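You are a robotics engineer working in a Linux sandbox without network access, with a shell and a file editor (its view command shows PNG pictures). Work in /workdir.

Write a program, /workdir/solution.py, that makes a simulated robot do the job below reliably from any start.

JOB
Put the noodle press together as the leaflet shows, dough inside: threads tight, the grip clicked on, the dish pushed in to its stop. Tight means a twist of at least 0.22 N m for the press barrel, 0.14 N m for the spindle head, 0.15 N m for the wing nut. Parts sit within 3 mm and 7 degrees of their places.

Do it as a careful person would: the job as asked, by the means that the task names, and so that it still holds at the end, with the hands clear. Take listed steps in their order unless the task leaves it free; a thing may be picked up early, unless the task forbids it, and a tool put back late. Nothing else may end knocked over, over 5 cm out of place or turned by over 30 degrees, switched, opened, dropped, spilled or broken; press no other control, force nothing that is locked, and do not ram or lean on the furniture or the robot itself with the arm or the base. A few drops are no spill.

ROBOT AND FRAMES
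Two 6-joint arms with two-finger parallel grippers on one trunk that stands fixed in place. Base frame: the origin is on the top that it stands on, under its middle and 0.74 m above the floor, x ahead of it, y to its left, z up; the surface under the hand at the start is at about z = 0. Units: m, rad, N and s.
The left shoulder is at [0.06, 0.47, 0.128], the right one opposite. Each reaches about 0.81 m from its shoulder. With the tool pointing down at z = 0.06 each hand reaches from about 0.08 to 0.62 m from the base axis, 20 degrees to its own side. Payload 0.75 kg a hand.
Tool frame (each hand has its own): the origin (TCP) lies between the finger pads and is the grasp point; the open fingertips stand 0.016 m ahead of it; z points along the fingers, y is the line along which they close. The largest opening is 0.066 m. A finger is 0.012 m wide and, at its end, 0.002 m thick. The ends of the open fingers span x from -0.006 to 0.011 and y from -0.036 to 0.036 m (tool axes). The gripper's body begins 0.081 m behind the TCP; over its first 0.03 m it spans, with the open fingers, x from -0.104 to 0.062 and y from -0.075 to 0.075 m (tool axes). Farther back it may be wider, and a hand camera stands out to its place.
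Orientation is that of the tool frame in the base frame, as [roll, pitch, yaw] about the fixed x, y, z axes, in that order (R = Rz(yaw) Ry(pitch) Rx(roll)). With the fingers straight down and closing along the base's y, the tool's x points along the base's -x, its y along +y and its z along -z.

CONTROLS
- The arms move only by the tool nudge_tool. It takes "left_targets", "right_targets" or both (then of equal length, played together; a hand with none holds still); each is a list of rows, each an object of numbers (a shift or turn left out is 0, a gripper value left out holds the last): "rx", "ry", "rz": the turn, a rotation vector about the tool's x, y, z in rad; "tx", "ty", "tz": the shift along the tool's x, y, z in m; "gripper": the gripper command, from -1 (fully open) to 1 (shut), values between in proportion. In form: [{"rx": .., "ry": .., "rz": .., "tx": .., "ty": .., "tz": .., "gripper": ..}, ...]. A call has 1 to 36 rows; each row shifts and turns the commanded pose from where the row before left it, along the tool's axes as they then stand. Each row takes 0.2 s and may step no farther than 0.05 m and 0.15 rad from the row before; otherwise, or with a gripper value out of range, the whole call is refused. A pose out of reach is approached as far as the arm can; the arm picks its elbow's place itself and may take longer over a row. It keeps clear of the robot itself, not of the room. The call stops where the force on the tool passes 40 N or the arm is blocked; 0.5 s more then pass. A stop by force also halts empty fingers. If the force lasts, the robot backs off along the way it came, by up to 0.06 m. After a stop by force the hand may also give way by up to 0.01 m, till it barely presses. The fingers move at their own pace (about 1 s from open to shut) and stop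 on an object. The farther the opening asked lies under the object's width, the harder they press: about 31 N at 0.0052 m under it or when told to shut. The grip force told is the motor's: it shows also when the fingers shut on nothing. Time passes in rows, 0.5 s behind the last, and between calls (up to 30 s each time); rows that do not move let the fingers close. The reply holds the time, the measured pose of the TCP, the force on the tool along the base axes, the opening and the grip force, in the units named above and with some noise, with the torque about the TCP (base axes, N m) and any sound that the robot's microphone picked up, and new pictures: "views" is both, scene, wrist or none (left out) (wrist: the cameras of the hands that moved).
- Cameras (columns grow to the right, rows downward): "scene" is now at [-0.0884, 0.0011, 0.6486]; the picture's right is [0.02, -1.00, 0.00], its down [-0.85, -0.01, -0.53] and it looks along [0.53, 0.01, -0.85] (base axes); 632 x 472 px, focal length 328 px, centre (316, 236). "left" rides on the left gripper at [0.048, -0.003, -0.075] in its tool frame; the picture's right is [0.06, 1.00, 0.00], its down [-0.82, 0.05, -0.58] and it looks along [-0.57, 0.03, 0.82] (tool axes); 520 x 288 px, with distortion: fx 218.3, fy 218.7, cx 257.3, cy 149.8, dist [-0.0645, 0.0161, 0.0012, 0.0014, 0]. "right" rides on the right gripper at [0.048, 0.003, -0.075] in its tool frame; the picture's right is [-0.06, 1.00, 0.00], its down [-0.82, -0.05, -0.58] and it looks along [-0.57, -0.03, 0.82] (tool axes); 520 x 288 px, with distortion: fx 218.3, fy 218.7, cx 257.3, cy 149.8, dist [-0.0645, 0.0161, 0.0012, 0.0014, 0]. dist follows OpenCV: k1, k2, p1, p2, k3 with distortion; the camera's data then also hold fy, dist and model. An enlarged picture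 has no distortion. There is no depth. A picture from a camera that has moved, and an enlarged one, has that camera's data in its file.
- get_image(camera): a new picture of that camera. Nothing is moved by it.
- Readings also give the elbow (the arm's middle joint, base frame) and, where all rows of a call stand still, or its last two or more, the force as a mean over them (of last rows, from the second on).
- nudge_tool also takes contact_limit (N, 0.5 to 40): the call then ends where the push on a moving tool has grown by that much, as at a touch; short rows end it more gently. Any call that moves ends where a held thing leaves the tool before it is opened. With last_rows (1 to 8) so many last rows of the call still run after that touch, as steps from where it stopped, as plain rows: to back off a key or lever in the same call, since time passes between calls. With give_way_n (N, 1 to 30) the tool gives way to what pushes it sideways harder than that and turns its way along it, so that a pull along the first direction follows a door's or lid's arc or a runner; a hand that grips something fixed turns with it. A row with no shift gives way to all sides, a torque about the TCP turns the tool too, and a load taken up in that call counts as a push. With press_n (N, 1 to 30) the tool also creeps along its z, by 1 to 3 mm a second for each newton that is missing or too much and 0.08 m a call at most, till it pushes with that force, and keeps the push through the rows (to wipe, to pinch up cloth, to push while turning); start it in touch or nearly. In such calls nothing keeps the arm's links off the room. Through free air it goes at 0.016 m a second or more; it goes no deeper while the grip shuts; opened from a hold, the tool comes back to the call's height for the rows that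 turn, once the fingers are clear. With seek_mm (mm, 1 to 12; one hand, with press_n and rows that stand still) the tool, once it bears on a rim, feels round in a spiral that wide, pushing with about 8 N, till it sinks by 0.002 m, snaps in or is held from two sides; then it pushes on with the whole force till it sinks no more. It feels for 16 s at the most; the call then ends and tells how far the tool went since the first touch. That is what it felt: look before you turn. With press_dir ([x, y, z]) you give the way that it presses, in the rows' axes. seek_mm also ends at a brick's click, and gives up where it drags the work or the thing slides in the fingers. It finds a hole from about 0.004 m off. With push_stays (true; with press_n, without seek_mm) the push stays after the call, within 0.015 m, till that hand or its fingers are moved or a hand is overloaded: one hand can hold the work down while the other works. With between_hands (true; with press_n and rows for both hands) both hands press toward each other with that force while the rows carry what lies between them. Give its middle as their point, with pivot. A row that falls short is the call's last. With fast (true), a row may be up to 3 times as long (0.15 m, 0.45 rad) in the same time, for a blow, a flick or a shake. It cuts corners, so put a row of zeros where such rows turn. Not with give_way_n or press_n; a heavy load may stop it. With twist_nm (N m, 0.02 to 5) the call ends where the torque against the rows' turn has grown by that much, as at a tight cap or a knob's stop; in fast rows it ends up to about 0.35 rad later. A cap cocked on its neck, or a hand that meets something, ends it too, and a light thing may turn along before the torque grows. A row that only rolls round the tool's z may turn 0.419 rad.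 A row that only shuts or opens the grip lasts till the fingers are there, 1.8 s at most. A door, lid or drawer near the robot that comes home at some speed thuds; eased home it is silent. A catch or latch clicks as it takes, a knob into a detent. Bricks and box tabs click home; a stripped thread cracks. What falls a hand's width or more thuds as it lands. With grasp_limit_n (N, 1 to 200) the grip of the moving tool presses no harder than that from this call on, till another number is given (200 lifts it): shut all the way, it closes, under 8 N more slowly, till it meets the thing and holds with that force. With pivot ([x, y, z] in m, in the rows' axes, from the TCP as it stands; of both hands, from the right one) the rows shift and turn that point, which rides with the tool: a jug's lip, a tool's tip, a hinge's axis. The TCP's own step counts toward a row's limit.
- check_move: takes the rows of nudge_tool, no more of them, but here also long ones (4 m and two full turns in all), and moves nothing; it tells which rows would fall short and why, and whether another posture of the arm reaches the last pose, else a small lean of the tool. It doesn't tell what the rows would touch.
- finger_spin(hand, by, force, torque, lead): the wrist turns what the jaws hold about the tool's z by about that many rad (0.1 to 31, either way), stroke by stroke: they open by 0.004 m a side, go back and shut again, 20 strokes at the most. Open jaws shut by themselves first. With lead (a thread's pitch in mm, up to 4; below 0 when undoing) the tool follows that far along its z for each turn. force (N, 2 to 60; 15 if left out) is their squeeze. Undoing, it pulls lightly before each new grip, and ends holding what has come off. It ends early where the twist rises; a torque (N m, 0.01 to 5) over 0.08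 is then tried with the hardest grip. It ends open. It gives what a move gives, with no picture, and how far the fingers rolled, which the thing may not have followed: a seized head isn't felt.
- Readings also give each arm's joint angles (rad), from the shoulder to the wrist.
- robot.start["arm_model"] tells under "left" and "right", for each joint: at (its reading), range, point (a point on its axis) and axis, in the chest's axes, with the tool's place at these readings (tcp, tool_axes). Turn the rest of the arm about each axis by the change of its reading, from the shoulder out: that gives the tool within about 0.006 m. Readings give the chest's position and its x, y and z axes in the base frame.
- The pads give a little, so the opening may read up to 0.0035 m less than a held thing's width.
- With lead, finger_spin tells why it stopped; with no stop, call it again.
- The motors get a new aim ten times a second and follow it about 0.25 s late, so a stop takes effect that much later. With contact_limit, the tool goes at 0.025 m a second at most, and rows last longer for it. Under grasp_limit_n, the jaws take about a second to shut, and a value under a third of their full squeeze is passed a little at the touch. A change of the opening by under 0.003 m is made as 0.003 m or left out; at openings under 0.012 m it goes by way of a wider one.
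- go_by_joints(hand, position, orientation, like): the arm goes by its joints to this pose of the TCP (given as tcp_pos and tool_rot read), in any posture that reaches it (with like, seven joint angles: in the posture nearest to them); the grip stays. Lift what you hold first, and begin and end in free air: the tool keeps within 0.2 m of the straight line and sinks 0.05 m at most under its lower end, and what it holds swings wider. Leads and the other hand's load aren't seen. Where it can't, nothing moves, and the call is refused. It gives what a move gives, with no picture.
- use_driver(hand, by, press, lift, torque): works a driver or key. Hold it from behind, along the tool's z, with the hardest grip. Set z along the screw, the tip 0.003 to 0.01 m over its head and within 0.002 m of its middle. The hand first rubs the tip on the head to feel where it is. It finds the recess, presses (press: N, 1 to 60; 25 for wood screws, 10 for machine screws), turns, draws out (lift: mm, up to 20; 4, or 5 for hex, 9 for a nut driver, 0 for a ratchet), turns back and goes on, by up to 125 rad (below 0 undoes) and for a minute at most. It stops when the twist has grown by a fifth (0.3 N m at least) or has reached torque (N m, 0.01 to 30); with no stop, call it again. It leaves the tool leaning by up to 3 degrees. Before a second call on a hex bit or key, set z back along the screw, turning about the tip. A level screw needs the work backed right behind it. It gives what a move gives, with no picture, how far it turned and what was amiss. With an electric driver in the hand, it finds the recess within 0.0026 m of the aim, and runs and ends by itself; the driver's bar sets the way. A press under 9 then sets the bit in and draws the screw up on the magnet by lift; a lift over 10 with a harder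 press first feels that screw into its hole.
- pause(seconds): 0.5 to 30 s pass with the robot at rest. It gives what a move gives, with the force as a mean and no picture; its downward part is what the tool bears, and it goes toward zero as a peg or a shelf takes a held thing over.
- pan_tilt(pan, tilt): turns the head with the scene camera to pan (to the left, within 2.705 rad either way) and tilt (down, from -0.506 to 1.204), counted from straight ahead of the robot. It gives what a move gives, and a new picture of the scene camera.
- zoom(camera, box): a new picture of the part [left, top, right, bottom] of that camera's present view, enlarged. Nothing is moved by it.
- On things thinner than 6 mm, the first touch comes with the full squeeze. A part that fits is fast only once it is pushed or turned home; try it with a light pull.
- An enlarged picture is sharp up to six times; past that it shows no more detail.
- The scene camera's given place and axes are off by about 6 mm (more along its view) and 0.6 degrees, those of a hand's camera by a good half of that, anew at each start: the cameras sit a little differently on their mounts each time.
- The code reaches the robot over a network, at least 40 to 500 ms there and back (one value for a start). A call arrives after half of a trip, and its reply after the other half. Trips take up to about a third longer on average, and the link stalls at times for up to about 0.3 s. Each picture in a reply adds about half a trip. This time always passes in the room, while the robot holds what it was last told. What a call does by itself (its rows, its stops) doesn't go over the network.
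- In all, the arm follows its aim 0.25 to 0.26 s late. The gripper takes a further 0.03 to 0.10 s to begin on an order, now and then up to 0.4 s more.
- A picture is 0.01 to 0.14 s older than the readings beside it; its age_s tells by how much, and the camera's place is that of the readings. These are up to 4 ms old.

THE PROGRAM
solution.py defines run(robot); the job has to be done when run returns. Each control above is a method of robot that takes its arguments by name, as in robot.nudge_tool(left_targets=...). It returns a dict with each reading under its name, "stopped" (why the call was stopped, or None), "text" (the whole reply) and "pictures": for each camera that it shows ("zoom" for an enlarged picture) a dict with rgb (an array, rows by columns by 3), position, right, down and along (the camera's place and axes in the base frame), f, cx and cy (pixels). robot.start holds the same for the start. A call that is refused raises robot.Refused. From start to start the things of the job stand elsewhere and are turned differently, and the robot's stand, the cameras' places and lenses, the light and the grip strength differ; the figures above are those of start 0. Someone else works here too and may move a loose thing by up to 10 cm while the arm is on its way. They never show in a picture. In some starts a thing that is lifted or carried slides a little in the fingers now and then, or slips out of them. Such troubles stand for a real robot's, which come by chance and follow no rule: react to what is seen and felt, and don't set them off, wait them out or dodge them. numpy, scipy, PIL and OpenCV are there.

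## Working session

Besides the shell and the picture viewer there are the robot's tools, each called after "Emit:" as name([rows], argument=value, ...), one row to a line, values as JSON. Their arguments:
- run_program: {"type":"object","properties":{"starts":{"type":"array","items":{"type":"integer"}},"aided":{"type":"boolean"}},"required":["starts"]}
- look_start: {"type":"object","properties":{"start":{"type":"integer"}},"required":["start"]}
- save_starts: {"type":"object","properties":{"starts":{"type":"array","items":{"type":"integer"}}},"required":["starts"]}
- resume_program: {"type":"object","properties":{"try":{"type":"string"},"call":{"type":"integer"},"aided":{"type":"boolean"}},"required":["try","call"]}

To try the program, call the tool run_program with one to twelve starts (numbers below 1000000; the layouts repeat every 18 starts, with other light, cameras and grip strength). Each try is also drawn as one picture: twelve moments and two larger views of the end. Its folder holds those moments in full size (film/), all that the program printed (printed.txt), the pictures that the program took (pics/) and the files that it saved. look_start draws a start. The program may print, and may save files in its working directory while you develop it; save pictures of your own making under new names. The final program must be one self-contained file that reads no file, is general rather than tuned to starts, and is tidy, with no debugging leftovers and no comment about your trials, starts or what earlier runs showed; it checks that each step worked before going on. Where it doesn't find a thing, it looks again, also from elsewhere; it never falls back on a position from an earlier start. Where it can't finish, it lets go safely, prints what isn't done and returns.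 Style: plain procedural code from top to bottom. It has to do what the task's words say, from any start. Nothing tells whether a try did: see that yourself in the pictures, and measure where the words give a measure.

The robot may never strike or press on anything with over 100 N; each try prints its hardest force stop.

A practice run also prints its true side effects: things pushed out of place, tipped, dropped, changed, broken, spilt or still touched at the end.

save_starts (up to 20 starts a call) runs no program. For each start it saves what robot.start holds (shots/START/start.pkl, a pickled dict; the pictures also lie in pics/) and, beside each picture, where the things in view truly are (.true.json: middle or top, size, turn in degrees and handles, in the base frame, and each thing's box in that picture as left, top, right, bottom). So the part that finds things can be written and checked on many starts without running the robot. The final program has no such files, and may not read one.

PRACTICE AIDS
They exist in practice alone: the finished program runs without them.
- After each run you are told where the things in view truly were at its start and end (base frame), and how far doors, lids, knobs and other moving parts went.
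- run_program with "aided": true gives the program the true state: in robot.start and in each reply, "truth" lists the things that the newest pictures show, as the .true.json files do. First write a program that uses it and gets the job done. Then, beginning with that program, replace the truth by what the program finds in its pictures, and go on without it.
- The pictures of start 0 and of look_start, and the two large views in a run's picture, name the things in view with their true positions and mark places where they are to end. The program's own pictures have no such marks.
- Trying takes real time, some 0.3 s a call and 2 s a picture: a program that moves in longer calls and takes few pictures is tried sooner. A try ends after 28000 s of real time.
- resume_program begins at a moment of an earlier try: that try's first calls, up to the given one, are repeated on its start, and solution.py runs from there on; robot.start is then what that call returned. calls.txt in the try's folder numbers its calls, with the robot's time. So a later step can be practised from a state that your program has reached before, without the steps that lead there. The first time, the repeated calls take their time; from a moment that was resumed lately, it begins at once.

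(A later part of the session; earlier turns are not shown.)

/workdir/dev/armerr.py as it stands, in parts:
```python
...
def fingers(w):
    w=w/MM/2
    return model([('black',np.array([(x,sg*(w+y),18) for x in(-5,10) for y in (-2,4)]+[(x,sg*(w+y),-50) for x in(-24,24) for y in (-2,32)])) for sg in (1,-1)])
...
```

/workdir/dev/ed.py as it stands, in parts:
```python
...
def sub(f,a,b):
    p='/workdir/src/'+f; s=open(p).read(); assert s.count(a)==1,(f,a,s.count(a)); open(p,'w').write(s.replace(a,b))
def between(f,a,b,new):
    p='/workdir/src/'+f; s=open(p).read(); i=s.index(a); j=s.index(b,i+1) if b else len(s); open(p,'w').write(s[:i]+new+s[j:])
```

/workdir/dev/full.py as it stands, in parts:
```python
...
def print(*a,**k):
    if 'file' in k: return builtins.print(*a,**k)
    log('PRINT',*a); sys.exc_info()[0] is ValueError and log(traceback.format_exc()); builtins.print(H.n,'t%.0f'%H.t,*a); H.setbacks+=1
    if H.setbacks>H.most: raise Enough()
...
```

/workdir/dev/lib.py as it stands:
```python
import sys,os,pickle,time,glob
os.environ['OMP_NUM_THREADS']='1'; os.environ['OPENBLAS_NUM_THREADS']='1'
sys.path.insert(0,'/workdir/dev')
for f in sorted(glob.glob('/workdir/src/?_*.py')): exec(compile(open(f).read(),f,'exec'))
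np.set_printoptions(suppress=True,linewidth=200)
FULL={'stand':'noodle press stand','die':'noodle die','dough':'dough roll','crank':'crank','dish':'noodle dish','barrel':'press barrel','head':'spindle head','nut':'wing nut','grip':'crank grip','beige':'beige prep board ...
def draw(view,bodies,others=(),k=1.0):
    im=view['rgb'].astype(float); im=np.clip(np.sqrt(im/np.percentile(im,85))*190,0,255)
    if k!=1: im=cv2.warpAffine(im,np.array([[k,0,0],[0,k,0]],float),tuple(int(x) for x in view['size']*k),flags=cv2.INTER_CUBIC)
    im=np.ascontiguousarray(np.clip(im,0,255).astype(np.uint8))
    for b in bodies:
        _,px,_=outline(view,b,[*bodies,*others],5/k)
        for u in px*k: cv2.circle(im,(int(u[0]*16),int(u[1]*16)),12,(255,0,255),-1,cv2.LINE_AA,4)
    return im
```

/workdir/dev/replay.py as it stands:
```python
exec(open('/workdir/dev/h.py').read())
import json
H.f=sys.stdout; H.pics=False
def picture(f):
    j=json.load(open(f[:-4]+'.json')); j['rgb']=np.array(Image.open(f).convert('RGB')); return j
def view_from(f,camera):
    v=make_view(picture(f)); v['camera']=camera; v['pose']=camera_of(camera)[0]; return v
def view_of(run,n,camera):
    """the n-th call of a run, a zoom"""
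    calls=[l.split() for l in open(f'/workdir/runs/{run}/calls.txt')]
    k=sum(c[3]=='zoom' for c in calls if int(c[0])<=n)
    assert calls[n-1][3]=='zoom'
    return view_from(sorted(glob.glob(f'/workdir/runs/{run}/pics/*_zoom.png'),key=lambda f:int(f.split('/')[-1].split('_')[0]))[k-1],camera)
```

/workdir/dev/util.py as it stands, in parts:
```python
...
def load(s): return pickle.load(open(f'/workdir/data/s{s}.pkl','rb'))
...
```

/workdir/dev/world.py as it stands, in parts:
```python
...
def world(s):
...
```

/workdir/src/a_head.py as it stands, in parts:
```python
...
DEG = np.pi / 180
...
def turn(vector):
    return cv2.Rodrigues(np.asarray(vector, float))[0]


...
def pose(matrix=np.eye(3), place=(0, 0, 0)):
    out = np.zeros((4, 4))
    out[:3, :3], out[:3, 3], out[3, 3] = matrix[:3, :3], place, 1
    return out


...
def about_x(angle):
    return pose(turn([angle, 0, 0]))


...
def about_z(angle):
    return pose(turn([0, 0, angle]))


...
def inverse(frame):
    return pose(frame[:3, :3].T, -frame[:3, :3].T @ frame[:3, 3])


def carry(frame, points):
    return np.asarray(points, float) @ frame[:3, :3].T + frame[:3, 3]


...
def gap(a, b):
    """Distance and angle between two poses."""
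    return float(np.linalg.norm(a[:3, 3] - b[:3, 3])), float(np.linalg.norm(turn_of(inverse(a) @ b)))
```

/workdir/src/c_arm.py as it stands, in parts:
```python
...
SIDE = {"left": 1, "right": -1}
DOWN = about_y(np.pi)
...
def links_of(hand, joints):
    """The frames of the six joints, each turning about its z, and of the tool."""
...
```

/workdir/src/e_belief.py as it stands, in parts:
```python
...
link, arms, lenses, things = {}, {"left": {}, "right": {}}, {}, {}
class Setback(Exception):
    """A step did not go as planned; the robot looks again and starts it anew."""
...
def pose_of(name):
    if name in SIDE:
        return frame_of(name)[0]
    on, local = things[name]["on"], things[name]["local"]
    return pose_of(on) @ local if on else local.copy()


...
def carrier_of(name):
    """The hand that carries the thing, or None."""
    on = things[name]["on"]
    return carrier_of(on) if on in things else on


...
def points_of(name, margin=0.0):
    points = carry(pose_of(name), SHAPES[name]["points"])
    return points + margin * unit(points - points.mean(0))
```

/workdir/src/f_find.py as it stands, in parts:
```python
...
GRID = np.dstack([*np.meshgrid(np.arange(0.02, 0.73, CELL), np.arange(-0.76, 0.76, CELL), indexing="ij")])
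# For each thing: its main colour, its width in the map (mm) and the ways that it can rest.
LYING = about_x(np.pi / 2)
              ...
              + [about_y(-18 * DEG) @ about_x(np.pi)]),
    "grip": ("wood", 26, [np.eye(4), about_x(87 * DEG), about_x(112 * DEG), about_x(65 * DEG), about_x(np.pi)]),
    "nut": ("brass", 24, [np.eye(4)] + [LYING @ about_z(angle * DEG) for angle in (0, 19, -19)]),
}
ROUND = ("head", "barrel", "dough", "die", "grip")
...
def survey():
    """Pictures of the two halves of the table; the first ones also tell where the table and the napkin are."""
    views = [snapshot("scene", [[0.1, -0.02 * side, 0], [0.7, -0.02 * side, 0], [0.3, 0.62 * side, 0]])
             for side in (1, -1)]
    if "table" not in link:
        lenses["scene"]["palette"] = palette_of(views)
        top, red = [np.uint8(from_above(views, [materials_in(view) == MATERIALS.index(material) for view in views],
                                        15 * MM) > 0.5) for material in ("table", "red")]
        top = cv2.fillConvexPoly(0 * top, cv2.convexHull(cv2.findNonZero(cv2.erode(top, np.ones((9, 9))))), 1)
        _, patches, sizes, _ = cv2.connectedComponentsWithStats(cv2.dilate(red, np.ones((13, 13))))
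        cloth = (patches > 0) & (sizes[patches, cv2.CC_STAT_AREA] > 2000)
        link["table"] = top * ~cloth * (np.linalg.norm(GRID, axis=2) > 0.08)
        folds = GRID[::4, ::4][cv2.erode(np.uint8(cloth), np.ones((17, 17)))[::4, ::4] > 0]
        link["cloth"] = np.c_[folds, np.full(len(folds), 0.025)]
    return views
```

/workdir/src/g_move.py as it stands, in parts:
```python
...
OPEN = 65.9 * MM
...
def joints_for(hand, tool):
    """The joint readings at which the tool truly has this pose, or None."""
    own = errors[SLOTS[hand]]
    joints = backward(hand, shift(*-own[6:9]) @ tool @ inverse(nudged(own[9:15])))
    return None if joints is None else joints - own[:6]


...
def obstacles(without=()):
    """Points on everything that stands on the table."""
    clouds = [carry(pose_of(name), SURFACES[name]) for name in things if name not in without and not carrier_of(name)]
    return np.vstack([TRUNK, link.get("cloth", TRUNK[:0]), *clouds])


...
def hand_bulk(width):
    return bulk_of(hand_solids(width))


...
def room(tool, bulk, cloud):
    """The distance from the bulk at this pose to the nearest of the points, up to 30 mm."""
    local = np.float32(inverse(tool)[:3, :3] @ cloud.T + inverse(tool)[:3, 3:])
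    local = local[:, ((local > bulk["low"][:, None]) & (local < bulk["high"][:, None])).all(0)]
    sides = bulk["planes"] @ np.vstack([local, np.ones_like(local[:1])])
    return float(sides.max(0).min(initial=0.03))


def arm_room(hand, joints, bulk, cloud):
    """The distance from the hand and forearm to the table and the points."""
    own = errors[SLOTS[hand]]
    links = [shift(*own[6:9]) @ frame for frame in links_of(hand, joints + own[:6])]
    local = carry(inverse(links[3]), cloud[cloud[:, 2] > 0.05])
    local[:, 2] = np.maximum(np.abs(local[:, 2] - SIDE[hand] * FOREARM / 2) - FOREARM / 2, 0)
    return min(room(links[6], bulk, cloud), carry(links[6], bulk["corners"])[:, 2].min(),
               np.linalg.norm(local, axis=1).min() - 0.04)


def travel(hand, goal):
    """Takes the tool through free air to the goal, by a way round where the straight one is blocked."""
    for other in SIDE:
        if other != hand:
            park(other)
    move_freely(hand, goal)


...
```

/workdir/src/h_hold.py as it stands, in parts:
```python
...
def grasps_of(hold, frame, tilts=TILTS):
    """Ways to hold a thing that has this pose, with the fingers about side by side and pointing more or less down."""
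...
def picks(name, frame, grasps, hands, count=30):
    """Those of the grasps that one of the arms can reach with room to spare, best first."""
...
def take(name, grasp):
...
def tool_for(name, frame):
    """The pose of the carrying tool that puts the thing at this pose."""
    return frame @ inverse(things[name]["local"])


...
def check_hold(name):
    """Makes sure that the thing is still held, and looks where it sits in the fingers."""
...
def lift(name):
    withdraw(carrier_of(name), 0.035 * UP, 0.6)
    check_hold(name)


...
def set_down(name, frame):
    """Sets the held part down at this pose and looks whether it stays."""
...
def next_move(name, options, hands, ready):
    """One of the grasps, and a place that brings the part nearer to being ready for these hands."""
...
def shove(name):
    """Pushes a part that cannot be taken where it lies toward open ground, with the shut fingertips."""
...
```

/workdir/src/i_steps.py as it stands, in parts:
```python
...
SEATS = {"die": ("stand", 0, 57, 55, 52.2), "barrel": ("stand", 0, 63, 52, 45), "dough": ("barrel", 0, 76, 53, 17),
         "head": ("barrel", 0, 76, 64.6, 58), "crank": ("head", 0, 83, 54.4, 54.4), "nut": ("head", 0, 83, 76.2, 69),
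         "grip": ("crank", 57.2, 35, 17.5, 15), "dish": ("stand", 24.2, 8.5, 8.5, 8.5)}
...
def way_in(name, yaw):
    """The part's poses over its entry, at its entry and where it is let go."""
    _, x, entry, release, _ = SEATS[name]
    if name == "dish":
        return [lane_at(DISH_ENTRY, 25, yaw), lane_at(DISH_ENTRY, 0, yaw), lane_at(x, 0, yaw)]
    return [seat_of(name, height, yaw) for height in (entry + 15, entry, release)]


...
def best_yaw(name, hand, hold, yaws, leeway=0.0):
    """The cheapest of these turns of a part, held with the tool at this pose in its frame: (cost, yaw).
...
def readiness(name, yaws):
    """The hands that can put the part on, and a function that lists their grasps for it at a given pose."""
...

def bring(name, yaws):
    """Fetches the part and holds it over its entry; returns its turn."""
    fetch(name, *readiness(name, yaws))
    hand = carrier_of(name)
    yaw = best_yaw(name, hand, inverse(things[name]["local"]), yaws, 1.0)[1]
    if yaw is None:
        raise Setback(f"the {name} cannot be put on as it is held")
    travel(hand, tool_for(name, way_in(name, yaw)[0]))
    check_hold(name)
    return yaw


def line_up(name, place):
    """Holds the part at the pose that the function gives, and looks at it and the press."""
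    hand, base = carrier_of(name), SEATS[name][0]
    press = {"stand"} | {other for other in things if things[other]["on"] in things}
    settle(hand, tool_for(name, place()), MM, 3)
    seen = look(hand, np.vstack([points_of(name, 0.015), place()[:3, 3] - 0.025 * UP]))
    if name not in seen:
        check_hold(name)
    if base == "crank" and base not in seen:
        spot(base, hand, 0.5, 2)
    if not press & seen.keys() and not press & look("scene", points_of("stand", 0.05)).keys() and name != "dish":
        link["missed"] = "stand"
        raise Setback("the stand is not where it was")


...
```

```bash
cd /workdir; cp -r src old/src7; grep -n "fetch(\|move_on(" src/*.py dev/*.py | head -20; cat /tmp/a37.py; cat dev/dry.py; cat dev/build.py
```

```text
src/h_hold.py:333:def move_on(name, hands, ready):
src/h_hold.py:353:def fetch(name, hands, ready):
src/h_hold.py:361:        move_on(name, hands, ready)
src/i_steps.py:232:    move_on(name, hands, lambda frame: picks(name, frame, grasps_of(name, frame, tilts), hands, 1))
src/i_steps.py:277:    fetch(name, *readiness(name, yaws))
exec(open('/workdir/dev/replay.py').read())
sys.path.insert(0,'/workdir/dev'); from util import grid
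run='044_start37'
restore(None,run,367)
views=[view_of(run,366,'scene'),view_of(run,367,'scene')]
spots=likely_spots(views,'nut'); ims=[]
for n,s in zip(range(368,372),spots):
    v=view_of(run,n,'scene'); m,F=best_rest(v,'nut',s); b={'name':'nut','model':SHAPES['nut'],'pose':F}
    print(n,f1(s,MM),'merit %.2f agree %.2f colour %.2f'%(m,agreement(v,b)[0],colour_match(v,b)),fp(F))
    if n<370: ims+=[v['rgb'],draw(v,[b],k=1.0)]
grid(ims,'/tmp/a.png',2,1.0)
things.clear(); restore(None,run,357); print('held',fp(pose_of('nut')), fp(things['nut']['local']))
# dry run of the planner with perfect execution
exec(open('/workdir/dev/world.py').read())
import traceback
V=len(sys.argv)>2 and sys.argv[2]=='v'
out=[]
def drive(hand,postures,pace=1.0,touching=False,**o):
    arms[hand]['joints']=arms[hand]['aim']=postures[-1]
def dough_is_inside(): return True
def press_down(*a): return {'text':'snap'}
def set_jaws(hand,width,force=200): arms[hand]['width']=width
_pinch=pinch
def pinch(name,grasp,width,force):
    arms[grasp['hand']]['width']=arms[grasp['hand']]['held']=grasp['width']; believe(name,pose_of(name),grasp['hand'],1,1)
def look(*a): return dict.fromkeys(things,1)
def review():
    for h in SIDE: park(h)
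def find_square(hand): believe('head',pose_of('head')@about_z(RANDOM.uniform(0,1.57)),'barrel',.3,.3)
def call(c,**k): return {'text':'click','stopped':None}
def screw(name):
    g=turning_grasp(name,SIDE); out.append('[%s %.2f]'%(g['hand'][0].upper(),ease_of(g['hand'],way_to(g['tool'])))); approach(name,g); believe(name,seat_of(name,SEATS[name][4]),SEATS[name][0],1,1)
def release_on(name):
    let_go(name,SEATS[name][0],1,1,0.035); F=pose_of(name); y=yaw_of(F)-yaw_of(pose_of(SEATS[name][0]))
    believe(name,seat_of(name,SEATS[name][4 if name not in (*THREADS,'grip') else 3],y),SEATS[name][0],1,1); return True
def log(*a): pass
_take=take
def take(name,g):
    out.append('%s:%s%+.0f(%.1f)'%(name,g['hand'][0].upper(),g['tilt']/DEG,g['cost'])); _take(name,g)
_sd=set_down
def set_down(name,F):
    out.append('>(%.0f,%.0f%s)'%(*F[:2,3]/0.01,'' if F[2,2]>0.9 else ' LYING')); _sd(name,F)
_sh=shove
def shove(name):
    global glide
    g0=glide; seen=[]
    def glide(hand,goal,*a,**k): seen.append((pose_of(hand),goal,k)); g0(hand,goal,*a,**k)
    try: _sh(name)
    finally: glide=g0
    link.pop('missed',None)
    for a,b,k in seen:
        if k.get('touching'):
            d=(b-a)[:3,3]; d=d-0.01*unit(d); believe(name,resting(name,shift(*d)@pose_of(name)),None,1,1); out.append('SHOVE(%.0f,%.0f)'%tuple(d[:2]/MM))
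_ds=drag_stand
def drag_stand(goal):
    y=yaw_of(pose_of('stand')); sq=board_gap(swept(goal)); _ds(goal); out.append('>(%.0f,%.0f %+.0f gap%.0f)'%(*goal[:2,3]/MM,wrap(yaw_of(goal)-y)/DEG,sq/MM)); ims.append(topmap(330,link['reserved']))
ims=[]; labels=[]
for s in eval(sys.argv[1]):
    world(s); out.clear(); t=time.process_time(); n0=len(ims); slow=[]
    for h in SIDE: arms[h]['joints']=joints_for(h,pose(DOWN,[0.25,0.5*SIDE[h],0.28]))
    for title,step in STEPS.items():
        t1=time.process_time()
        try: review(); step is calibrate or place_stand(); step()
        except Setback as e: out.append('!!! %s: %s'%(title,e)); break
        if time.process_time()-t1>6: slow.append('%s %.0fs'%(title,time.process_time()-t1))
    if len(ims)==n0: ims.append(topmap(330))
    labels+=[str(s)]*(len(ims)-n0)
    print(s,' '.join(out).replace(' >','>'),'| %.0fs'%(time.process_time()-t),slow,flush=True)
grid(ims,'/tmp/dry%s.png'%eval(sys.argv[1])[0],3,1,labels=labels)
# build.py final | dev [extra.py]
import sys,glob
src=''.join(open(f).read() for f in sorted(glob.glob('/workdir/src/?_*.py')))
if sys.argv[1]=='final':
    open('/workdir/solution.py','w').write(src)
else:
    lib=open('/workdir/dev/lib.py').read().replace("for f in sorted(glob.glob('/workdir/src/?_*.py')): exec(compile(open(f).read(),f,'exec'))\n",'')
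    h=open('/workdir/dev/h.py').read().replace("exec(open('/workdir/dev/lib.py').read())\n",'')
    extra=''.join(open(f).read() for f in ['/workdir/dev/full.py']+sys.argv[2:])
    open('/workdir/solution.py','w').write(src+'\n# ---- DEV\n'+lib+h+extra)
print(len(open('/workdir/solution.py').read().split('\n')),'lines')
```

```bash
cd /workdir; cat src/e_belief.py; cat dev/replay.py
```

```text
# ---------------------------------------------------------------- what the robot believes
# One Kalman filter holds the errors of the three cameras and two arms, and the poses of all things.
# An arm's errors: joint offsets (6), base shift (3), a slack that changes with posture (6), camera mount (6).

SLOTS = {"scene": slice(0, 6), "left": slice(6, 27), "right": slice(27, 48),
         **{name: slice(48 + 6 * k, 54 + 6 * k) for k, name in enumerate(SHAPES)}}
SIZE = 48 + 6 * len(SHAPES)
errors, cov = np.zeros(SIZE), np.zeros((SIZE, SIZE))
link, arms, lenses, things = {}, {"left": {}, "right": {}}, {}, {}


class Setback(Exception):
    """A step did not go as planned; the robot looks again and starts it anew."""


def spread(shifts, turns):
    return np.r_[np.broadcast_to(shifts, 3) * MM, np.broadcast_to(turns, 3) * DEG]


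def tool_of(reply, hand):
    return pose(Rotation.from_euler("xyz", reply[hand + "_tool_rot"]).as_matrix(), reply[hand + "_tcp_pos"])


def note_posture(hand, tool):
    """Takes note of an arm's posture; what was known of its slack fades as it moves."""
    joints = backward(hand, tool)
    joints = arms[hand]["joints"] if joints is None else joints
    change = np.linalg.norm(joints - arms[hand]["joints"])
    arms[hand]["joints"] = joints
    if change > 0.002:
        keep, slack = np.exp(-0.02 - change), np.arange(SIZE)[SLOTS[hand]][9:15]
        errors[slack] *= keep
        cov[slack] *= keep
        cov[:, slack] *= keep
        cov[slack, slack] += (1 - keep ** 2) * spread(0.9, 0.25) ** 2


def call(control, **arguments):
    """Uses a control of the robot and takes note of the readings."""
    try:
        reply = getattr(link["robot"], control)(**arguments)
    except link["robot"].Refused as refusal:
        raise Setback(f"{control} was refused: {refusal}") from None
    for hand in SIDE:
        if hand + "_tcp_pos" in reply:
            note_posture(hand, tool_of(reply, hand))
            arms[hand]["width"] = reply[hand + "_width"]
    return reply


def begin(robot):
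    link.update(robot=robot, reserved=np.zeros((0, 2)), turned=0.0, clicked=False, variety=0.05)
    for camera, picture in robot.start["pictures"].items():
        view = make_view(picture)
        lenses[camera] = {key: view[key] for key in ("pose", "f", "centre", "size")}
    for hand in SIDE:
        tool = tool_of(robot.start, hand)
        arms[hand].update(joints=backward(hand, tool), aim=backward(hand, tool), width=robot.start[hand + "_width"],
                          mount=inverse(tool) @ lenses[hand]["pose"])
    arm = np.r_[np.array([1, 0.5, 0.6, 2.8, 2.8, 2.8]) * DEG, np.array([9, 6, 3]) * MM,
                spread(0.9, 0.25), spread([2.5, 2, 4], 0.4)]
    cov[:48, :48] = np.diag(np.r_[spread([5, 5, 8], 0.6), arm, arm] ** 2)


def twist_slopes(frame):
    """Turns a twist in the frame's axes into one about the base's origin."""
    axes = frame[:3, :3]
    return np.block([[axes, np.cross(frame[:3, 3], axes.T).T], [np.zeros((3, 3)), axes]])


def frame_of(name):
    """The true pose of a tool or a thing, and the twist that each error adds to it."""
    if name in SIDE:
        own, slopes = errors[SLOTS[name]], np.zeros((6, SIZE))
        links = [shift(*own[6:9]) @ frame for frame in links_of(name, arms[name]["joints"] + own[:6])]
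        tool = links[6] @ nudged(own[9:15])
        axes = [np.r_[np.cross(frame[:3, 3], frame[:3, 2]), frame[:3, 2]] for frame in links[:6]]
        slopes[:, SLOTS[name]] = np.c_[np.transpose(axes), np.eye(6, 3), twist_slopes(tool), np.zeros((6, 6))]
        return tool, slopes
    parent, slopes = frame_of(things[name]["on"]) if things[name]["on"] else (np.eye(4), np.zeros((6, SIZE)))
    frame = parent @ things[name]["local"]
    slopes[:, SLOTS[name]] = twist_slopes(pose(parent, carry(frame, SHAPES[name]["middle"])))
    return frame, slopes


def pose_of(name):
    if name in SIDE:
        return frame_of(name)[0]
    on, local = things[name]["on"], things[name]["local"]
    return pose_of(on) @ local if on else local.copy()


def camera_of(camera):
    if camera in SIDE:
        tool, slopes = frame_of(camera)
        frame = tool @ arms[camera]["mount"]
    else:
        frame, slopes = lenses[camera]["pose"], np.zeros((6, SIZE))
    mount = slice(SLOTS[camera].stop - 6, SLOTS[camera].stop)
    frame = frame @ nudged(errors[mount])
    slopes[:, mount] = twist_slopes(frame)
    return frame, slopes


def believe(name, frame, on, shifts, turns):
    """Takes the thing to be at this pose, riding on a hand, another thing or None, within mm and degrees."""
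    things[name] = {"on": on, "local": inverse(pose_of(on)) @ frame if on else frame}
    cov[SLOTS[name]], cov[:, SLOTS[name]] = 0, 0
    doubt(name, shifts, turns)


def doubt(name, shifts, turns):
    cov[SLOTS[name], SLOTS[name]] += np.diag(spread(shifts, turns) ** 2)


def supposing(poses, question, *arguments):
    """The answer to the question if the things had these poses; a pose of None takes the thing away."""
    present = dict(things)
    for name, frame in poses.items():
        things[name] = {"on": None, "local": frame}
        if frame is None:
            del things[name]
    try:
        return question(*arguments)
    finally:
        things.clear()
        things.update(present)


def body_of(name):
    (frame, slopes), shape, on = frame_of(name), SHAPES[name], things[name]["on"]
    if name == "dough" and on in SIDE:
        x, y = things[name]["local"][1, :2]
        frame, shape = frame @ about_z(np.arctan2(-x, y)), squashed_dough(round(arms[on]["width"] / MM, 1))
    return {"name": name, "model": shape, "pose": frame, "slopes": slopes}


def fingers_of(hand):
    tool, slopes = frame_of(hand)
    return [{"name": "finger", "model": FINGERS[side], "pose": tool @ shift(y=side * arms[hand]["width"] / 2),
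             "slopes": slopes} for side in FINGERS]


def carrier_of(name):
    """The hand that carries the thing, or None."""
    on = things[name]["on"]
    return carrier_of(on) if on in things else on


def snapshot(camera, points=None):
    """A picture enlarged to the points, or of the whole view."""
    lens = {**lenses[camera], "pose": camera_of(camera)[0]}
    middle, share = lens["size"] / 2, 1.0
    if points is not None:
        pixels = project(lens, points).clip(0, lens["size"])
        middle = (pixels.min(0) + pixels.max(0)) / 2
        share = np.clip(((np.ptp(pixels, axis=0) + 12) / lens["size"]).max(), 1 / 3.2 if camera in SIDE else 1 / 6, 1)
    half = lens["size"] * share / 2
    middle = middle.clip(half, lens["size"] - half)
    window = [int(round(value)) for value in (*(middle - half), *(middle + half))]
    view = make_view(call("zoom", camera=camera, box=window)["pictures"]["zoom"])
    lenses[camera]["pose"] = view["pose"]
    return {**view, "camera": camera, "pose": camera_of(camera)[0]}


def limbs_of(hand):
    """Rough bodies for a hand and its forearm."""
    forearm = links_of(hand, arms[hand]["joints"])[3] @ (DOWN if hand == "right" else np.eye(4))
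    return [{"name": "limb", "model": HAND_SHAPE, "pose": pose_of(hand)},
            {"name": "limb", "model": FOREARM_SHAPE, "pose": forearm}, *fingers_of(hand)]


def occluders(view):
    robot = fingers_of(view["camera"]) if view["camera"] in SIDE else limbs_of("left") + limbs_of("right")
    return [body_of(name) for name in things] + robot


def expectation(view, bodies):
    """How the bodies' twists before the camera follow the errors, and the covariance of those twists."""
    eye, own = camera_of(view["camera"])
    slopes, noise = [], np.zeros((6 * len(bodies),) * 2)
    for k, body in enumerate(bodies):
        middle, radius = middle_of(body), body["model"]["radius"]
        slopes.append(twist_slopes(shift(*-middle)) @ (body["slopes"] - own))
        ray = middle - eye[:3, 3]
        blur = (0.3 if body["name"] == "finger" else 0.12) * MM + 0.2 * np.linalg.norm(ray) / view["f"]
        noise[6 * k:6 * k + 3, 6 * k:6 * k + 3] = blur ** 2 * (np.eye(3) + np.outer(ray, ray) / (1.5 * radius) ** 2)
        noise[6 * k + 3:6 * k + 6, 6 * k + 3:6 * k + 6] = (blur / radius) ** 2 * np.eye(3)
    slopes = np.vstack(slopes)
    return slopes, slopes @ cov @ slopes.T + noise


def learn(slopes, prior, twists, posterior):
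    """Carries the result of a fit over into the filter."""
    gain = np.linalg.solve(prior, slopes @ cov).T
    change = gain @ twists
    cov[:] -= gain @ (prior - posterior) @ gain.T
    cov[:] = (cov + cov.T) / 2
    errors[:48] += change[:48]
    for name, thing in things.items():
        thing["local"] = displaced([{"model": SHAPES[name], "pose": thing["local"]}], change[SLOTS[name]])[0]["pose"]


def observe(view, bodies):
    """Fits the bodies to the picture and learns from those that it shows; returns their agreements by name."""
    view["pose"] = camera_of(view["camera"])[0]
    others = occluders(view)
    bodies = [body for body in bodies if len(outline(view, body, [other for other in others
                                                                   if other["name"] != body["name"]], 8.0)[0]) > 7]
    if not bodies:
        return {}
    others = [other for other in others if all(other["name"] != body["name"] for body in bodies)]
    slopes, prior = expectation(view, bodies)
    results = []
    for _, guess in guesses(view, bodies, prior, others)[:3]:
        twists, posterior = fit(view, bodies, prior, guess, others)
        moved = displaced(bodies, twists)
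        shares, lengths = np.transpose([agreement(view, body, [*moved, *others]) for body in moved])
        merit = shares @ lengths / max(lengths.sum(), 1) - 0.001 * twists @ np.linalg.solve(prior, twists)
        results.append((merit, shares, twists, posterior))
        if merit > 0.72:
            break
    _, shares, twists, posterior = max(results, key=lambda result: result[0])
    shown = shares > 0.45
    if not shown.any():
        return {}
    if not shown.all():
        bodies, rows = [body for body, good in zip(bodies, shown) if good], np.repeat(shown, 6)
        slopes, prior = slopes[rows], prior[np.ix_(rows, rows)]
        twists, posterior = fit(view, bodies, prior, twists[rows], others, (5, 3))
    learn(slopes, prior, twists, posterior)
    return {body["name"]: share for body, share in zip(bodies, shares[shown])}


def look(camera, points=None):
    """Takes a picture and learns from all that it shows; returns the agreements of the things seen."""
    view, seen = snapshot(camera, points), {}
    if camera in SIDE:
        observe(view, fingers_of(camera))
    for name in things:
        if things[name]["on"] is None:
            doubt(name, [0.1, 0.1, 0], [0, 0, 0.05])
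    for carrier in (*SIDE, None):
        seen |= observe(view, [body_of(name) for name in things if carrier_of(name) == carrier and name != "leaflet"])
    return seen


def points_of(name, margin=0.0):
    points = carry(pose_of(name), SHAPES[name]["points"])
    return points + margin * unit(points - points.mean(0))
exec(open('/workdir/dev/h.py').read())
import json
H.f=sys.stdout; H.pics=False
def picture(f):
    j=json.load(open(f[:-4]+'.json')); j['rgb']=np.array(Image.open(f).convert('RGB')); return j
def view_from(f,camera):
    v=make_view(picture(f)); v['camera']=camera; v['pose']=camera_of(camera)[0]; return v
def view_of(run,n,camera):
    """the n-th call of a run, a zoom"""
    calls=[l.split() for l in open(f'/workdir/runs/{run}/calls.txt')]
    k=sum(c[3]=='zoom' for c in calls if int(c[0])<=n)
    assert calls[n-1][3]=='zoom'
    return view_from(sorted(glob.glob(f'/workdir/runs/{run}/pics/*_zoom.png'),key=lambda f:int(f.split('/')[-1].split('_')[0]))[k-1],camera)
```

```bash
cd /workdir; cat > /tmp/e1.py <<'EOF'
exec(open('/workdir/dev/ed.py').read())
sub('f_find.py','''    "grip": ("wood", 26, [np.eye(4), about_x(87 * DEG), about_x(112 * DEG), about_x(65 * DEG), about_x(np.pi)]),
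    "nut": ("brass", 24, [np.eye(4)] + [LYING @ about_z(angle * DEG) for angle in (0, 19, -19)]),
''','''    "grip": ("wood", 26, [about_x(angle * DEG) for angle in (0, 65, 87, 112, 180)]),
    "nut": ("brass", 24, [about_x(angle * DEG) for angle in (0, 131, 180)]
            + [LYING @ about_z(angle * DEG) for angle in (0, 19, -19)]),
''')
sub('f_find.py','''        link["cloth"] = np.c_[folds, np.full(len(folds), 0.025)]
''','''        link["cloth"] = np.c_[folds, np.full(len(folds), 0.025)]
        link["fence"] = np.maximum((GRID[top > 0] @ OUTWARD[:2]).max(0) + 0.04, link["fence"])
''')
sub('f_find.py','''# For each thing: its main colour''','''# The ways from the table to what stands round it: ahead, to the left and to the right.
OUTWARD = np.array([[1.0, 0, 0], [0, 1, -1], [0, 0, 0]])
# For each thing: its main colour''')
sub('e_belief.py','''    link.update(robot=robot, reserved=np.zeros((0, 2)), turned=0.0, clicked=False, variety=0.05)
''','''    link.update(robot=robot, reserved=np.zeros((0, 2)), fence=np.full(3, 0.62), turned=0.0, clicked=False, variety=0.05)
''')
sub('g_move.py','''    """The distance from the hand and forearm to the table and the points."""
''','''    """The distance from the hand and forearm to the table, to the room beyond its edges and to the points."""
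''')
sub('g_move.py','''    return min(room(links[6], bulk, cloud), carry(links[6], bulk["corners"])[:, 2].min(),
               np.linalg.norm(local, axis=1).min() - 0.04)
''','''    corners, elbow = carry(links[6], bulk["corners"]), links[2][:3, 3]
    return min(room(links[6], bulk, cloud), np.linalg.norm(local, axis=1).min() - 0.04, corners[:, 2].min(),
               (link["fence"] - corners @ OUTWARD).min(), (link["fence"] - elbow @ OUTWARD).min() - 0.05)
''')
between('h_hold.py','def move_on(name, hands, ready):','@@@END','') if False else None
s=open('/workdir/src/h_hold.py').read()
i=s.index('def move_on(name, hands, ready):')
s=s[:i]+'''def place_as_held(name, grasp, hands, ready):
    """A better place for a part that has turned in the fingers."""
    held = inverse(things[name]["local"])
    x, _, z = (about_z(-grasp["azimuth"]) @ held)[:3, 2]
    return next_move(name, [{**grasp, "pose": held, "tilt": np.arctan2(-x, -z)}], hands, ready)[1]


def move_on(name, hands, ready):
    """Moves a part to a better place, or shoves it if no arm can take it."""
    frame = pose_of(name)
    options = picks(name, frame, grasps_of(name, frame), SIDE, 200)
    if name == "crank" and not options:
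        options = picks(name, frame, grasps_of("pin", frame), SIDE, 200)
    try:
        grasp, place = next_move(name, options, hands, ready)
    except Setback:
        shove(name)
        raise
    take(name, grasp)
    lift(name)
    if gap(inverse(things[name]["local"]), grasp["pose"])[1] > 6 * DEG:
        place = place_as_held(name, grasp, hands, ready)
    set_down(name, place)
'''
open('/workdir/src/h_hold.py','w').write(s)
between('i_steps.py','def bring(name, yaws):','def line_up(name, place):','''def bring(name, yaws):
    """Holds a part over its entry, first turning it over or passing it on where needed; returns its turn."""
    hands, ready = readiness(name, yaws)
    for _ in range(6):
        options = ready(pose_of(name))
        if not options:
            move_on(name, hands, ready)
            continue
        take(name, options[0])
        lift(name)
        yaw = best_yaw(name, carrier_of(name), inverse(things[name]["local"]), yaws, 1.0)[1]
        if yaw is not None:
            travel(carrier_of(name), tool_for(name, way_in(name, yaw)[0]))
            check_hold(name)
            return yaw
        set_down(name, place_as_held(name, options[0], hands, ready))
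    raise Setback(f"the {name} does not get within reach")


''')
EOF
cat dev/ed.py; python /tmp/e1.py; sed -n '/^def bring/,/^def line_up/p' src/i_steps.py; cat dev/world.py | head -50; cat dev/h.py | head -60
```

```text
import re
def sub(f,a,b):
    p='/workdir/src/'+f; s=open(p).read(); assert s.count(a)==1,(f,a,s.count(a)); open(p,'w').write(s.replace(a,b))
def between(f,a,b,new):
    p='/workdir/src/'+f; s=open(p).read(); i=s.index(a); j=s.index(b,i+1) if b else len(s); open(p,'w').write(s[:i]+new+s[j:])
def bring(name, yaws):
    """Holds a part over its entry, first turning it over or passing it on where needed; returns its turn."""
    hands, ready = readiness(name, yaws)
    for _ in range(6):
        options = ready(pose_of(name))
        if not options:
            move_on(name, hands, ready)
            continue
        take(name, options[0])
        lift(name)
        yaw = best_yaw(name, carrier_of(name), inverse(things[name]["local"]), yaws, 1.0)[1]
        if yaw is not None:
            travel(carrier_of(name), tool_for(name, way_in(name, yaw)[0]))
            check_hold(name)
            return yaw
        set_down(name, place_as_held(name, options[0], hands, ready))
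    raise Setback(f"the {name} does not get within reach")


def line_up(name, place):
exec(open('/workdir/dev/replay.py').read())
from util import *
poses=pickle.load(open('/workdir/data/poses.pkl','rb')); cams=pickle.load(open('/workdir/data/cams.pkl','rb'))
class Fake:
    def __init__(s,d): s.d=d; s.start={**d['r'],'pictures':{'scene':d['scene'],'left':d['left2'],'right':d['right2']}}; s.n=0
    def zoom(s,camera,box):
        f=s.d['scene']; b=np.array(box,float); s.n+=1
        if b[2]-b[0]>450: return {'pictures':{'zoom':f}}
        c=((b[:2]+b[2:])/2-[f['cx'],f['cy']])/f['f']
        L=list(s.d['zoom'].values()) if b[2]-b[0]<170 else []
        off=lambda p:np.abs(c*p['f']+[p['cx'],p['cy']]-[316,236]).max()
        L=[p for p in L if off(p)<130] or s.d['over']
        return {'pictures':{'zoom':min(L,key=off)}}
def world(s):
    f=f'/workdir/data/world{s}.pkl'
    things.clear(); link.clear(); errors[:]=0; cov[:]=0
    if not os.path.exists(f):
        H.f=open('/dev/null','w'); begin(Fake(load(s))); V=survey()
        for n in SHAPES:
            ok=find(V,n)
            if not ok: print(s,n,'not found')
        pickle.dump((errors,cov,{k:v for k,v in link.items() if k!='robot'},arms,lenses,things),open(f,'wb')); H.f=sys.stdout
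    errors[:],cov[:],l,a,le,th=pickle.load(open(f,'rb')); link.update(l,reserved=np.zeros((0,2)),turned=0.0,clicked=False,variety=0.05); arms.update(a); lenses.update(le); things.update(th)
COL={'stand':(0,120,130),'beige':(225,200,150),'blue':(150,180,240),'dish':(120,120,120),'head':(200,140,0),'barrel':(60,60,60),'dough':(255,255,255),'die':(240,200,0),'crank':(0,200,160),'grip':(200,80,40),'nut':(255,0,255),'leaflet':(90,90,90)}
def topmap(k=420,extra=None):
    im=np.full((int(0.7*k),int(1.2*k),3),(190,220,190),np.uint8)
    px=lambda p:np.c_[(0.6-np.atleast_2d(p)[:,1])*k,(0.68-np.atleast_2d(p)[:,0])*k].round().astype(np.int32)
    if extra is not None and len(extra):
        for u in px(extra): cv2.circle(im,tuple(map(int,u)),1,(255,150,150),-1)
    for u in px(link['cloth']): cv2.circle(im,tuple(map(int,u)),2,(220,90,90),-1)
    for n in ['beige','blue']+[n for n in things if n not in('beige','blue')]:
        for i,h in enumerate(SHAPES[n]['hulls']):
            c=cv2.convexHull(px(carry(pose_of(n),h['points']))); cv2.fillConvexPoly(im,c,COL[n]); cv2.polylines(im,[c],True,(0,0,0))
    cv2.circle(im,tuple(map(int,px([0,0])[0])),int(0.048*k),(0,0,0),-1)
    for h in SIDE: cv2.circle(im,tuple(map(int,px(shoulder(h))[0])),int((0.54 if h=='left' else 0.515)*k),(255,0,0),1)
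    return im
# dev harness: logging, overlays, checkpoints
exec(open('/workdir/dev/lib.py').read())
from PIL import Image
class H: n=0; t=0; f=None; truth={}; r=None; pics=True; auto=False
def log(*a):
    if H.f is None: H.f=open('log.txt','a')
    print('%d t%.0f'%(H.n,H.t),*a,file=H.f,flush=True)
def f1(v,k=1): return '['+' '.join('%.1f'%(x/k) for x in v)+']'
def fp(T): return f1(T[:3,3],MM)+' z'+f1(T[:2,2],DEG)+'%s yaw%.0f'%('v' if T[2,2]<0 else '^',yaw_of(T)/DEG)
_call=call
def call(control,**k):
    if H.auto and H.n: save()
    r=_call(control,**k); H.n+=1; H.t=r.get('t',H.t)
    for t in r.get('truth',[]) or []: H.truth[t['name']]=t
    if 'left_tcp_pos' in r:
        H.r=r; hs=[h for h in SIDE if h+'_targets' in k or k.get('hand')==h]
        o={a:b for a,b in k.items() if 'targets' not in a and a!='hand'}
        for h in hs:
            log(' ',h[0].upper(),control[:5],len(k.get(h+'_targets',[])),o or '',fp(pose_of(h)),'F',f1(r[h+'_ft_force']),'Mz%.2f'%r[h+'_wrist_torque'][2],'w%.1f/%.0f'%(r[h+'_width']/MM,r[h+'_finger_force']),r['stopped'] or '')
        x=[l for l in r['text'].split('\n') if l and not l.startswith(('stops so far','t:','left_','right_','left joints','right joints','chest','head pan','truth'))]
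        if x and control!='pan_tilt': log('    >',' | '.join(x)[:420])
    return r
_observe=observe
def observe(view,bodies):
    e0=errors.copy(); b0=[middle_of(b) for b in bodies]; c0=camera_of(view['camera'])[0]
    r=_observe(view,bodies); c1=camera_of(view['camera'])[0]
    if bodies:
        mv={b['name']:np.linalg.norm(carry(inverse(c1),middle_of(body_of(b['name'])))-carry(inverse(c0),m))/MM for b,m in zip(bodies,b0) if b['name'] in things}
        log('    see',view['camera'],' '.join('%s %.2f/%.1f'%(n,s,mv.get(n,0)) for n,s in r.items()) or 'NONE','cam %.1f/%.2f'%(gap(c0,c1)[0]/MM,gap(c0,c1)[1]/DEG))
    H.view=view
    return r
def overlay(view,tag=''):
    if H.pics:
        view['pose']=camera_of(view['camera'])[0]
        Image.fromarray(draw(view,occluders(view),k=1.0 if view['camera']=='scene' else 1.25)).save('v%04d%s.jpg'%(H.n,tag),quality=88)
_look=look
def look(*a,**k):
    r=_look(*a,**k); overlay(H.view); return r
def save():
    if 'table' in link and (not os.path.exists('link.pkl') or H.n%25==0): pickle.dump({k:v for k,v in link.items() if k!='robot'},open('link.pkl','wb'))
    os.makedirs('ck',exist_ok=True); pickle.dump((H.n,errors,cov,arms,lenses,things,globals().get('done')),open('ck/%d.pkl'%H.n,'wb'))
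def checkpoint(tag=''): log('CHECKPOINT',tag); save()
def restore(robot,run,n):
    d='/workdir/runs/'+run
    if os.path.exists(d+'/ck%d.pkl'%n): H.n,errors[:],cov[:],l,a,le,th,dn=pickle.load(open(d+'/ck%d.pkl'%n,'rb'))
    else: H.n,errors[:],cov[:],a,le,th,dn=pickle.load(open(d+'/ck/%d.pkl'%n,'rb')); l=pickle.load(open(d+'/link.pkl','rb'))
    link.update(l,robot=robot); arms.update(a); lenses.update(le); things.update(th)
    if dn is not None: done[:]=dn
def azim(name,yaw): return yaw*DEG-yaw_of(pose_of(name))
def rel(a,b): log('rel',a,'in',b,fp(inverse(pose_of(b))@pose_of(a)))
def state():
    for n in things: log('   ',n,things[n]['on'] or '',fp(pose_of(n)))
    for h in SIDE: log('   ',h,f1(errors[SLOTS[h]][:6],DEG),f1(errors[SLOTS[h]][6:9],MM),f1(errors[SLOTS[h]][15:18],MM),f1(errors[SLOTS[h]][18:21],DEG))
```

```bash
cd /workdir; sed -i "s/link.update(l,reserved=np.zeros((0,2)),turned=0.0,clicked=False,variety=0.05)/link.update(l,reserved=np.zeros((0,2)),turned=0.0,clicked=False,variety=0.05); link['fence']=np.maximum((GRID[link['table']>0]@OUTWARD[:2]).max(0)+0.04,0.62)/" dev/world.py
sed -i "s/    link.update(l,robot=robot); arms.update(a)/    link.update(l,robot=robot); link.setdefault('fence',np.full(3,0.63)); arms.update(a)/" dev/h.py
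cat > /tmp/f.py <<'EOF'
exec(open('/workdir/dev/world.py').read())
for r in sorted(glob.glob('/workdir/runs/04[34]_*')):
    l=pickle.load(open(r+'/link.pkl','rb')); print(r[-11:],int(r.split('start')[1])%18,((GRID[l['table']>0]@OUTWARD[:2]).max(0)).round(2))
for s in range(18):
    world(s); P=np.vstack([points_of(n) for n in SEATS]); print(s,link['fence'].round(2),(P@OUTWARD).max(0).round(2))
for h in SIDE:
    j=joints_for(h,pose(DOWN,[0.25,0.5*SIDE[h],0.28])); print(links_of(h,j)[2][:3,3].round(3), arm_room(h,j,hand_bulk(OPEN),obstacles()))
EOF
python /tmp/f.py; python /tmp/a37.py
```

```text
043_start24 6 [0.71 0.76 0.58]
043_start25 7 [0.71 0.7  0.65]
043_start26 8 [0.62 0.76 0.58]
043_start28 10 [0.71 0.7  0.62]
043_start29 11 [0.68 0.67 0.66]
043_start30 12 [0.71 0.58 0.76]
043_start34 16 [0.69 0.75 0.61]
043_start45 9 [0.68 0.63 0.7 ]
044_start31 13 [0.66 0.72 0.59]
044_start32 14 [0.68 0.61 0.74]
044_start35 17 [0.69 0.76 0.6 ]
044_start37 1 [0.64 0.67 0.65]
044_start38 2 [0.68 0.74 0.6 ]
044_start39 3 [0.67 0.61 0.72]
044_start41 5 [0.71 0.6  0.72]
044_start42 6 [0.71 0.76 0.59]
044_start46 10 [0.71 0.7  0.63]
044_start51 15 [0.71 0.71 0.63]
044_start52 16 [0.7  0.76 0.6 ]
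044_start54 0 [0.71 0.64 0.7 ]
0 [0.72 0.69 0.75] [0.59 0.44 0.49]
1 [0.66 0.72 0.68] [0.4  0.4  0.49]
2 [0.71 0.77 0.63] [0.43 0.47 0.42]
3 [0.73 0.64 0.79] [0.5  0.36 0.59]
4 [0.66 0.62 0.8 ] [0.42 0.31 0.59]
5 [0.72 0.64 0.77] [0.64 0.37 0.44]
6 [0.77 0.77 0.64] [0.54 0.39 0.43]
7 [0.77 0.73 0.7 ] [0.53 0.36 0.49]
8 [0.67 0.79 0.64] [0.43 0.48 0.41]
9 [0.7  0.67 0.73] [0.47 0.38 0.5 ]
10 [0.72 0.74 0.69] [0.48 0.48 0.42]
11 [0.73 0.73 0.69] [0.46 0.51 0.4 ]
12 [0.77 0.63 0.8 ] [0.55 0.36 0.53]
13 [0.74 0.8  0.63] [0.49 0.41 0.34]
14 [0.73 0.65 0.78] [0.5  0.36 0.48]
15 [0.76 0.73 0.7 ] [0.5  0.37 0.47]
16 [0.7  0.76 0.64] [0.44 0.45 0.44]
17 [0.7  0.77 0.62] [0.45 0.46 0.43]
[-0.04   0.454  0.417] 0.029999999329447746
[-0.04  -0.454  0.417] 0.029999999329447746
368 [342.0 -162.0 15.0] merit 1.29 agree 0.85 colour 0.87 [332.8 -167.8 24.9] z[27.2 35.1]v yaw143
369 [326.0 -144.0 15.0] merit 1.27 agree 0.84 colour 0.87 [332.8 -167.8 25.0] z[27.2 35.2]v yaw143
370 [112.0 378.0 15.0] merit 0.29 agree 0.19 colour 0.21 [98.4 363.6 8.5] z[8.5 56.7]v yaw171
371 [392.0 556.0 15.0] merit 0.43 agree 0.31 colour 0.25 [387.6 542.0 8.2] z[3.9 57.2]^ yaw176
held [349.0 -121.1 59.9] z[29.1 32.9]v yaw141 [12.0 1.2 0.7] z[-42.5 -5.2]^ yaw95
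```

```bash
cd /workdir; (python dev/dry.py "range(0,9)" > /tmp/d0.txt 2>&1 &) ; timeout 570 python dev/dry.py "range(9,18)" > /tmp/d1.txt 2>&1; sleep 5; cat /tmp/d0.txt /tmp/d1.txt | cut -c1-330
```

```text
0 stand:R-15(0.3)>(275,-37 +0 gap58) die:L+15(0.2) barrel:L-15(0.2) [R 0.29] dough:L-15(0.8) head:L+70(1.1) [R 0.34] crank:R+0(0.1) nut:R+70(1.8) [R 0.34] grip:R+110(2.2) dish:R-15(1.6) | 49s ['the die 29s']
1 grip:R-90(0.1)>(25,-23 LYING) stand:L-15(0.3)>(260,-25 +0 gap21) die:L+0(0.0) barrel:L-70(1.0) [R 0.27] dough:L+15(0.8) head:L+15(0.2) [R 0.28] crank:L-15(0.3) nut:R-90(2.9) [R 0.30] grip:R-55(1.0) dish:R-15(1.5) | 45s ['the die 29s']
2 stand:L+15(0.3)>(290,38 +0 gap28) die:L+15(0.2) barrel:L-70(1.6) [L 0.34] dough:L+0(0.4) head:L+0(0.0) [L 0.33] crank:L+0(0.4) nut:R+90(1.2) [L 0.28] grip:L+70(1.2) dish:R-15(1.2) | 39s ['the die 16s', 'the crank 7s']
3 stand:R+0(0.0)>(245,-25 +0 gap20) die:L+30(0.5) barrel:L+0(0.1) [R 0.26] dough:L+15(0.8) head:L+45(0.9) [R 0.30] crank:R+0(0.1)>(53,-52) crank:R+0(0.1) nut:R+90(1.1) [R 0.35] grip:R-70(1.0) dish:R+30(2.0) | 42s ['the die 25s']
4 stand:R+0(0.0)>(260,-62 +0 gap16) die:R+15(0.2) barrel:L-70(1.0) [R 0.27] dough:L+30(1.1) head:L-90(1.1) [R 0.27] crank:R+30(0.9) nut:R-70(3.0) [R 0.42] grip:R-70(1.4) dish:R-15(1.4) | 34s ['the die 17s']
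5 stand:R+15(0.3)>(230,-12 +0 gap17) die:L+30(0.7) barrel:L+70(1.1) [L 0.27] dough:L+0(0.6) head:L-70(1.0) [L 0.27] crank:R-110(0.1)>(58,-47 LYING) crank:R-55(1.5)>(55,-47) crank:R+0(0.2) nut:R-70(2.9) [R 0.30] grip:R+55(0.9) dish:R+30(1.5) | 27s ['the die 10s']
6 stand:L+0(0.3)>(320,63 +0 gap47) die:L+0(0.2) barrel:L+0(0.0) [L 0.32] dough:L+0(0.4) head:L+70(0.9) [L 0.27] crank:R-55(3.4)>(34,-19) crank:R-30(1.0) nut:R+90(3.4) [L 0.16] grip:R+90(3.2) dish:R-15(1.0) | 52s ['the die 35s']
7 stand:L-15(0.3)>(200,0 -20 gap27) die:L+0(0.0) barrel:L-90(1.3) [R 0.30] dough:L+0(0.4) head:L+0(0.0) [L 0.29] crank:R+0(0.3) nut:R+90(1.2) [R 0.28] grip:R+90(1.1) dish:R+30(1.8) | 44s ['the die 28s']
8 stand:L+0(0.0)>(200,88 +0 gap21) die:L+0(0.0) barrel:L-45(1.2) [L 0.27] dough:L+0(0.4) head:L+70(0.9) [L 0.26] crank:R+15(0.1)>(16,-17) crank:R-30(1.5) nut:R-70(1.0) [L 0.50] grip:R+55(1.8) dish:R-15(1.6) | 28s ['the die 11s']
9 crank:R+0(0.8)>(36,-27) stand:R-15(0.3)>(260,-37 +0 gap72) die:L+0(0.4) barrel:L-15(0.2) [R 0.31] dough:L+15(0.7) head:L-50(0.9) [R 0.32] crank:R+0(0.0) nut:R-90(1.5) [R 0.34] grip:R+70(0.9) dish:R+30(1.8) | 57s ['the die 23s', 'the crank 15s']
10 nut:R-90(0.0)>(43,-25 LYING) stand:L+22(0.5)>(260,-25 +0 gap15) die:L+0(0.0) barrel:L+15(0.2) [R 0.25] dough:L+15(0.8) head:L+70(0.9) [R 0.25] crank:R+0(0.0)>(13,-23) crank:R+0(0.2) nut:R-90(1.1) [R 0.30] grip:R+90(1.8) dish:R-15(1.5) | 52s ['the die 28s', 'the crank 10s']
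11 stand:L-15(0.3)>(215,50 +0 gap26) die:L+30(0.7) barrel:L-70(1.5) [L 0.25] dough:L+0(0.6) head:L+70(1.3) [L 0.25] crank:R-15(0.5) nut:R+90(1.8) [L 0.44] grip:R+50(1.3) dish:R-15(1.4) | 28s ['the die 13s']
12 crank:R+0(0.0)>(20,-23) stand:R+0(0.0)>(230,-12 +0 gap23) die:L+15(0.7) barrel:L+50(0.9) [R 0.30] dough:L+0(0.6) head:L+0(0.0) [L 0.30] crank:R+0(0.1) nut:R-70(3.0) [R 0.30] grip:R+110(2.2) dish:R+30(2.2) | 31s ['the die 15s']
13 die:L+0(0.0)>(12,18) stand:L+0(0.0)>(290,38 +0 gap28) die:L+0(0.0) barrel:L+0(0.0) [L 0.32] dough:L+0(0.4) head:L+55(0.9) [L 0.27] crank:L-15(2.7) nut:R-70(1.1) [L 0.28] grip:R+50(0.9) dish:R-15(1.5) | 40s ['the die 24s']
14 stand:R+15(0.3)>(320,-62 +0 gap23) die:L-15(0.8) barrel:L-90(1.2) [R 0.26] dough:L+30(1.1) head:L-55(1.0) [R 0.25] crank:R+0(0.1) nut:L+90(1.1) [R 0.34] grip:R-70(1.8) dish:R-15(1.4) | 42s ['the die 21s', 'the crank 8s']
15 die:L+0(0.0)>(12,14) stand:R-22(0.6)>(305,50 +0 gap66) die:L+0(0.0) barrel:L-70(1.0) [L 0.27] dough:L+0(0.5) head:L-70(0.9) [L 0.31] crank:R+90(0.0)>(40,-17 LYING) crank:R+45(0.3)>(38,-21) crank:R-30(1.9) nut:R-55(1.3) [L 0.32] grip:R-55(0.9) dish:R-15(1.3) | 61s ['the die 40s', 'the crank 7s']
16 die:L+0(0.0) barrel:L-90(1.2) [L 0.33] dough:L+40(1.2) head:L+0(0.0) [L 0.31] crank:R+0(0.2)>(12,7) crank:L-15(0.4) nut:R+90(3.0) [L 0.20] grip:R+55(0.9) dish:R-15(1.7) | 65s ['the die 49s']
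17 nut:L+90(0.1)>(19,17 LYING) stand:L+0(0.0)>(200,13 +0 gap20) die:L+0(0.3) barrel:L-70(1.1) [R 0.29] dough:L+0(0.4) head:L+0(0.0) [R 0.29] crank:R+0(0.6) nut:L-55(1.0) [R 0.16] grip:R+45(0.8) dish:R-15(1.4) | 35s ['the die 18s']
```

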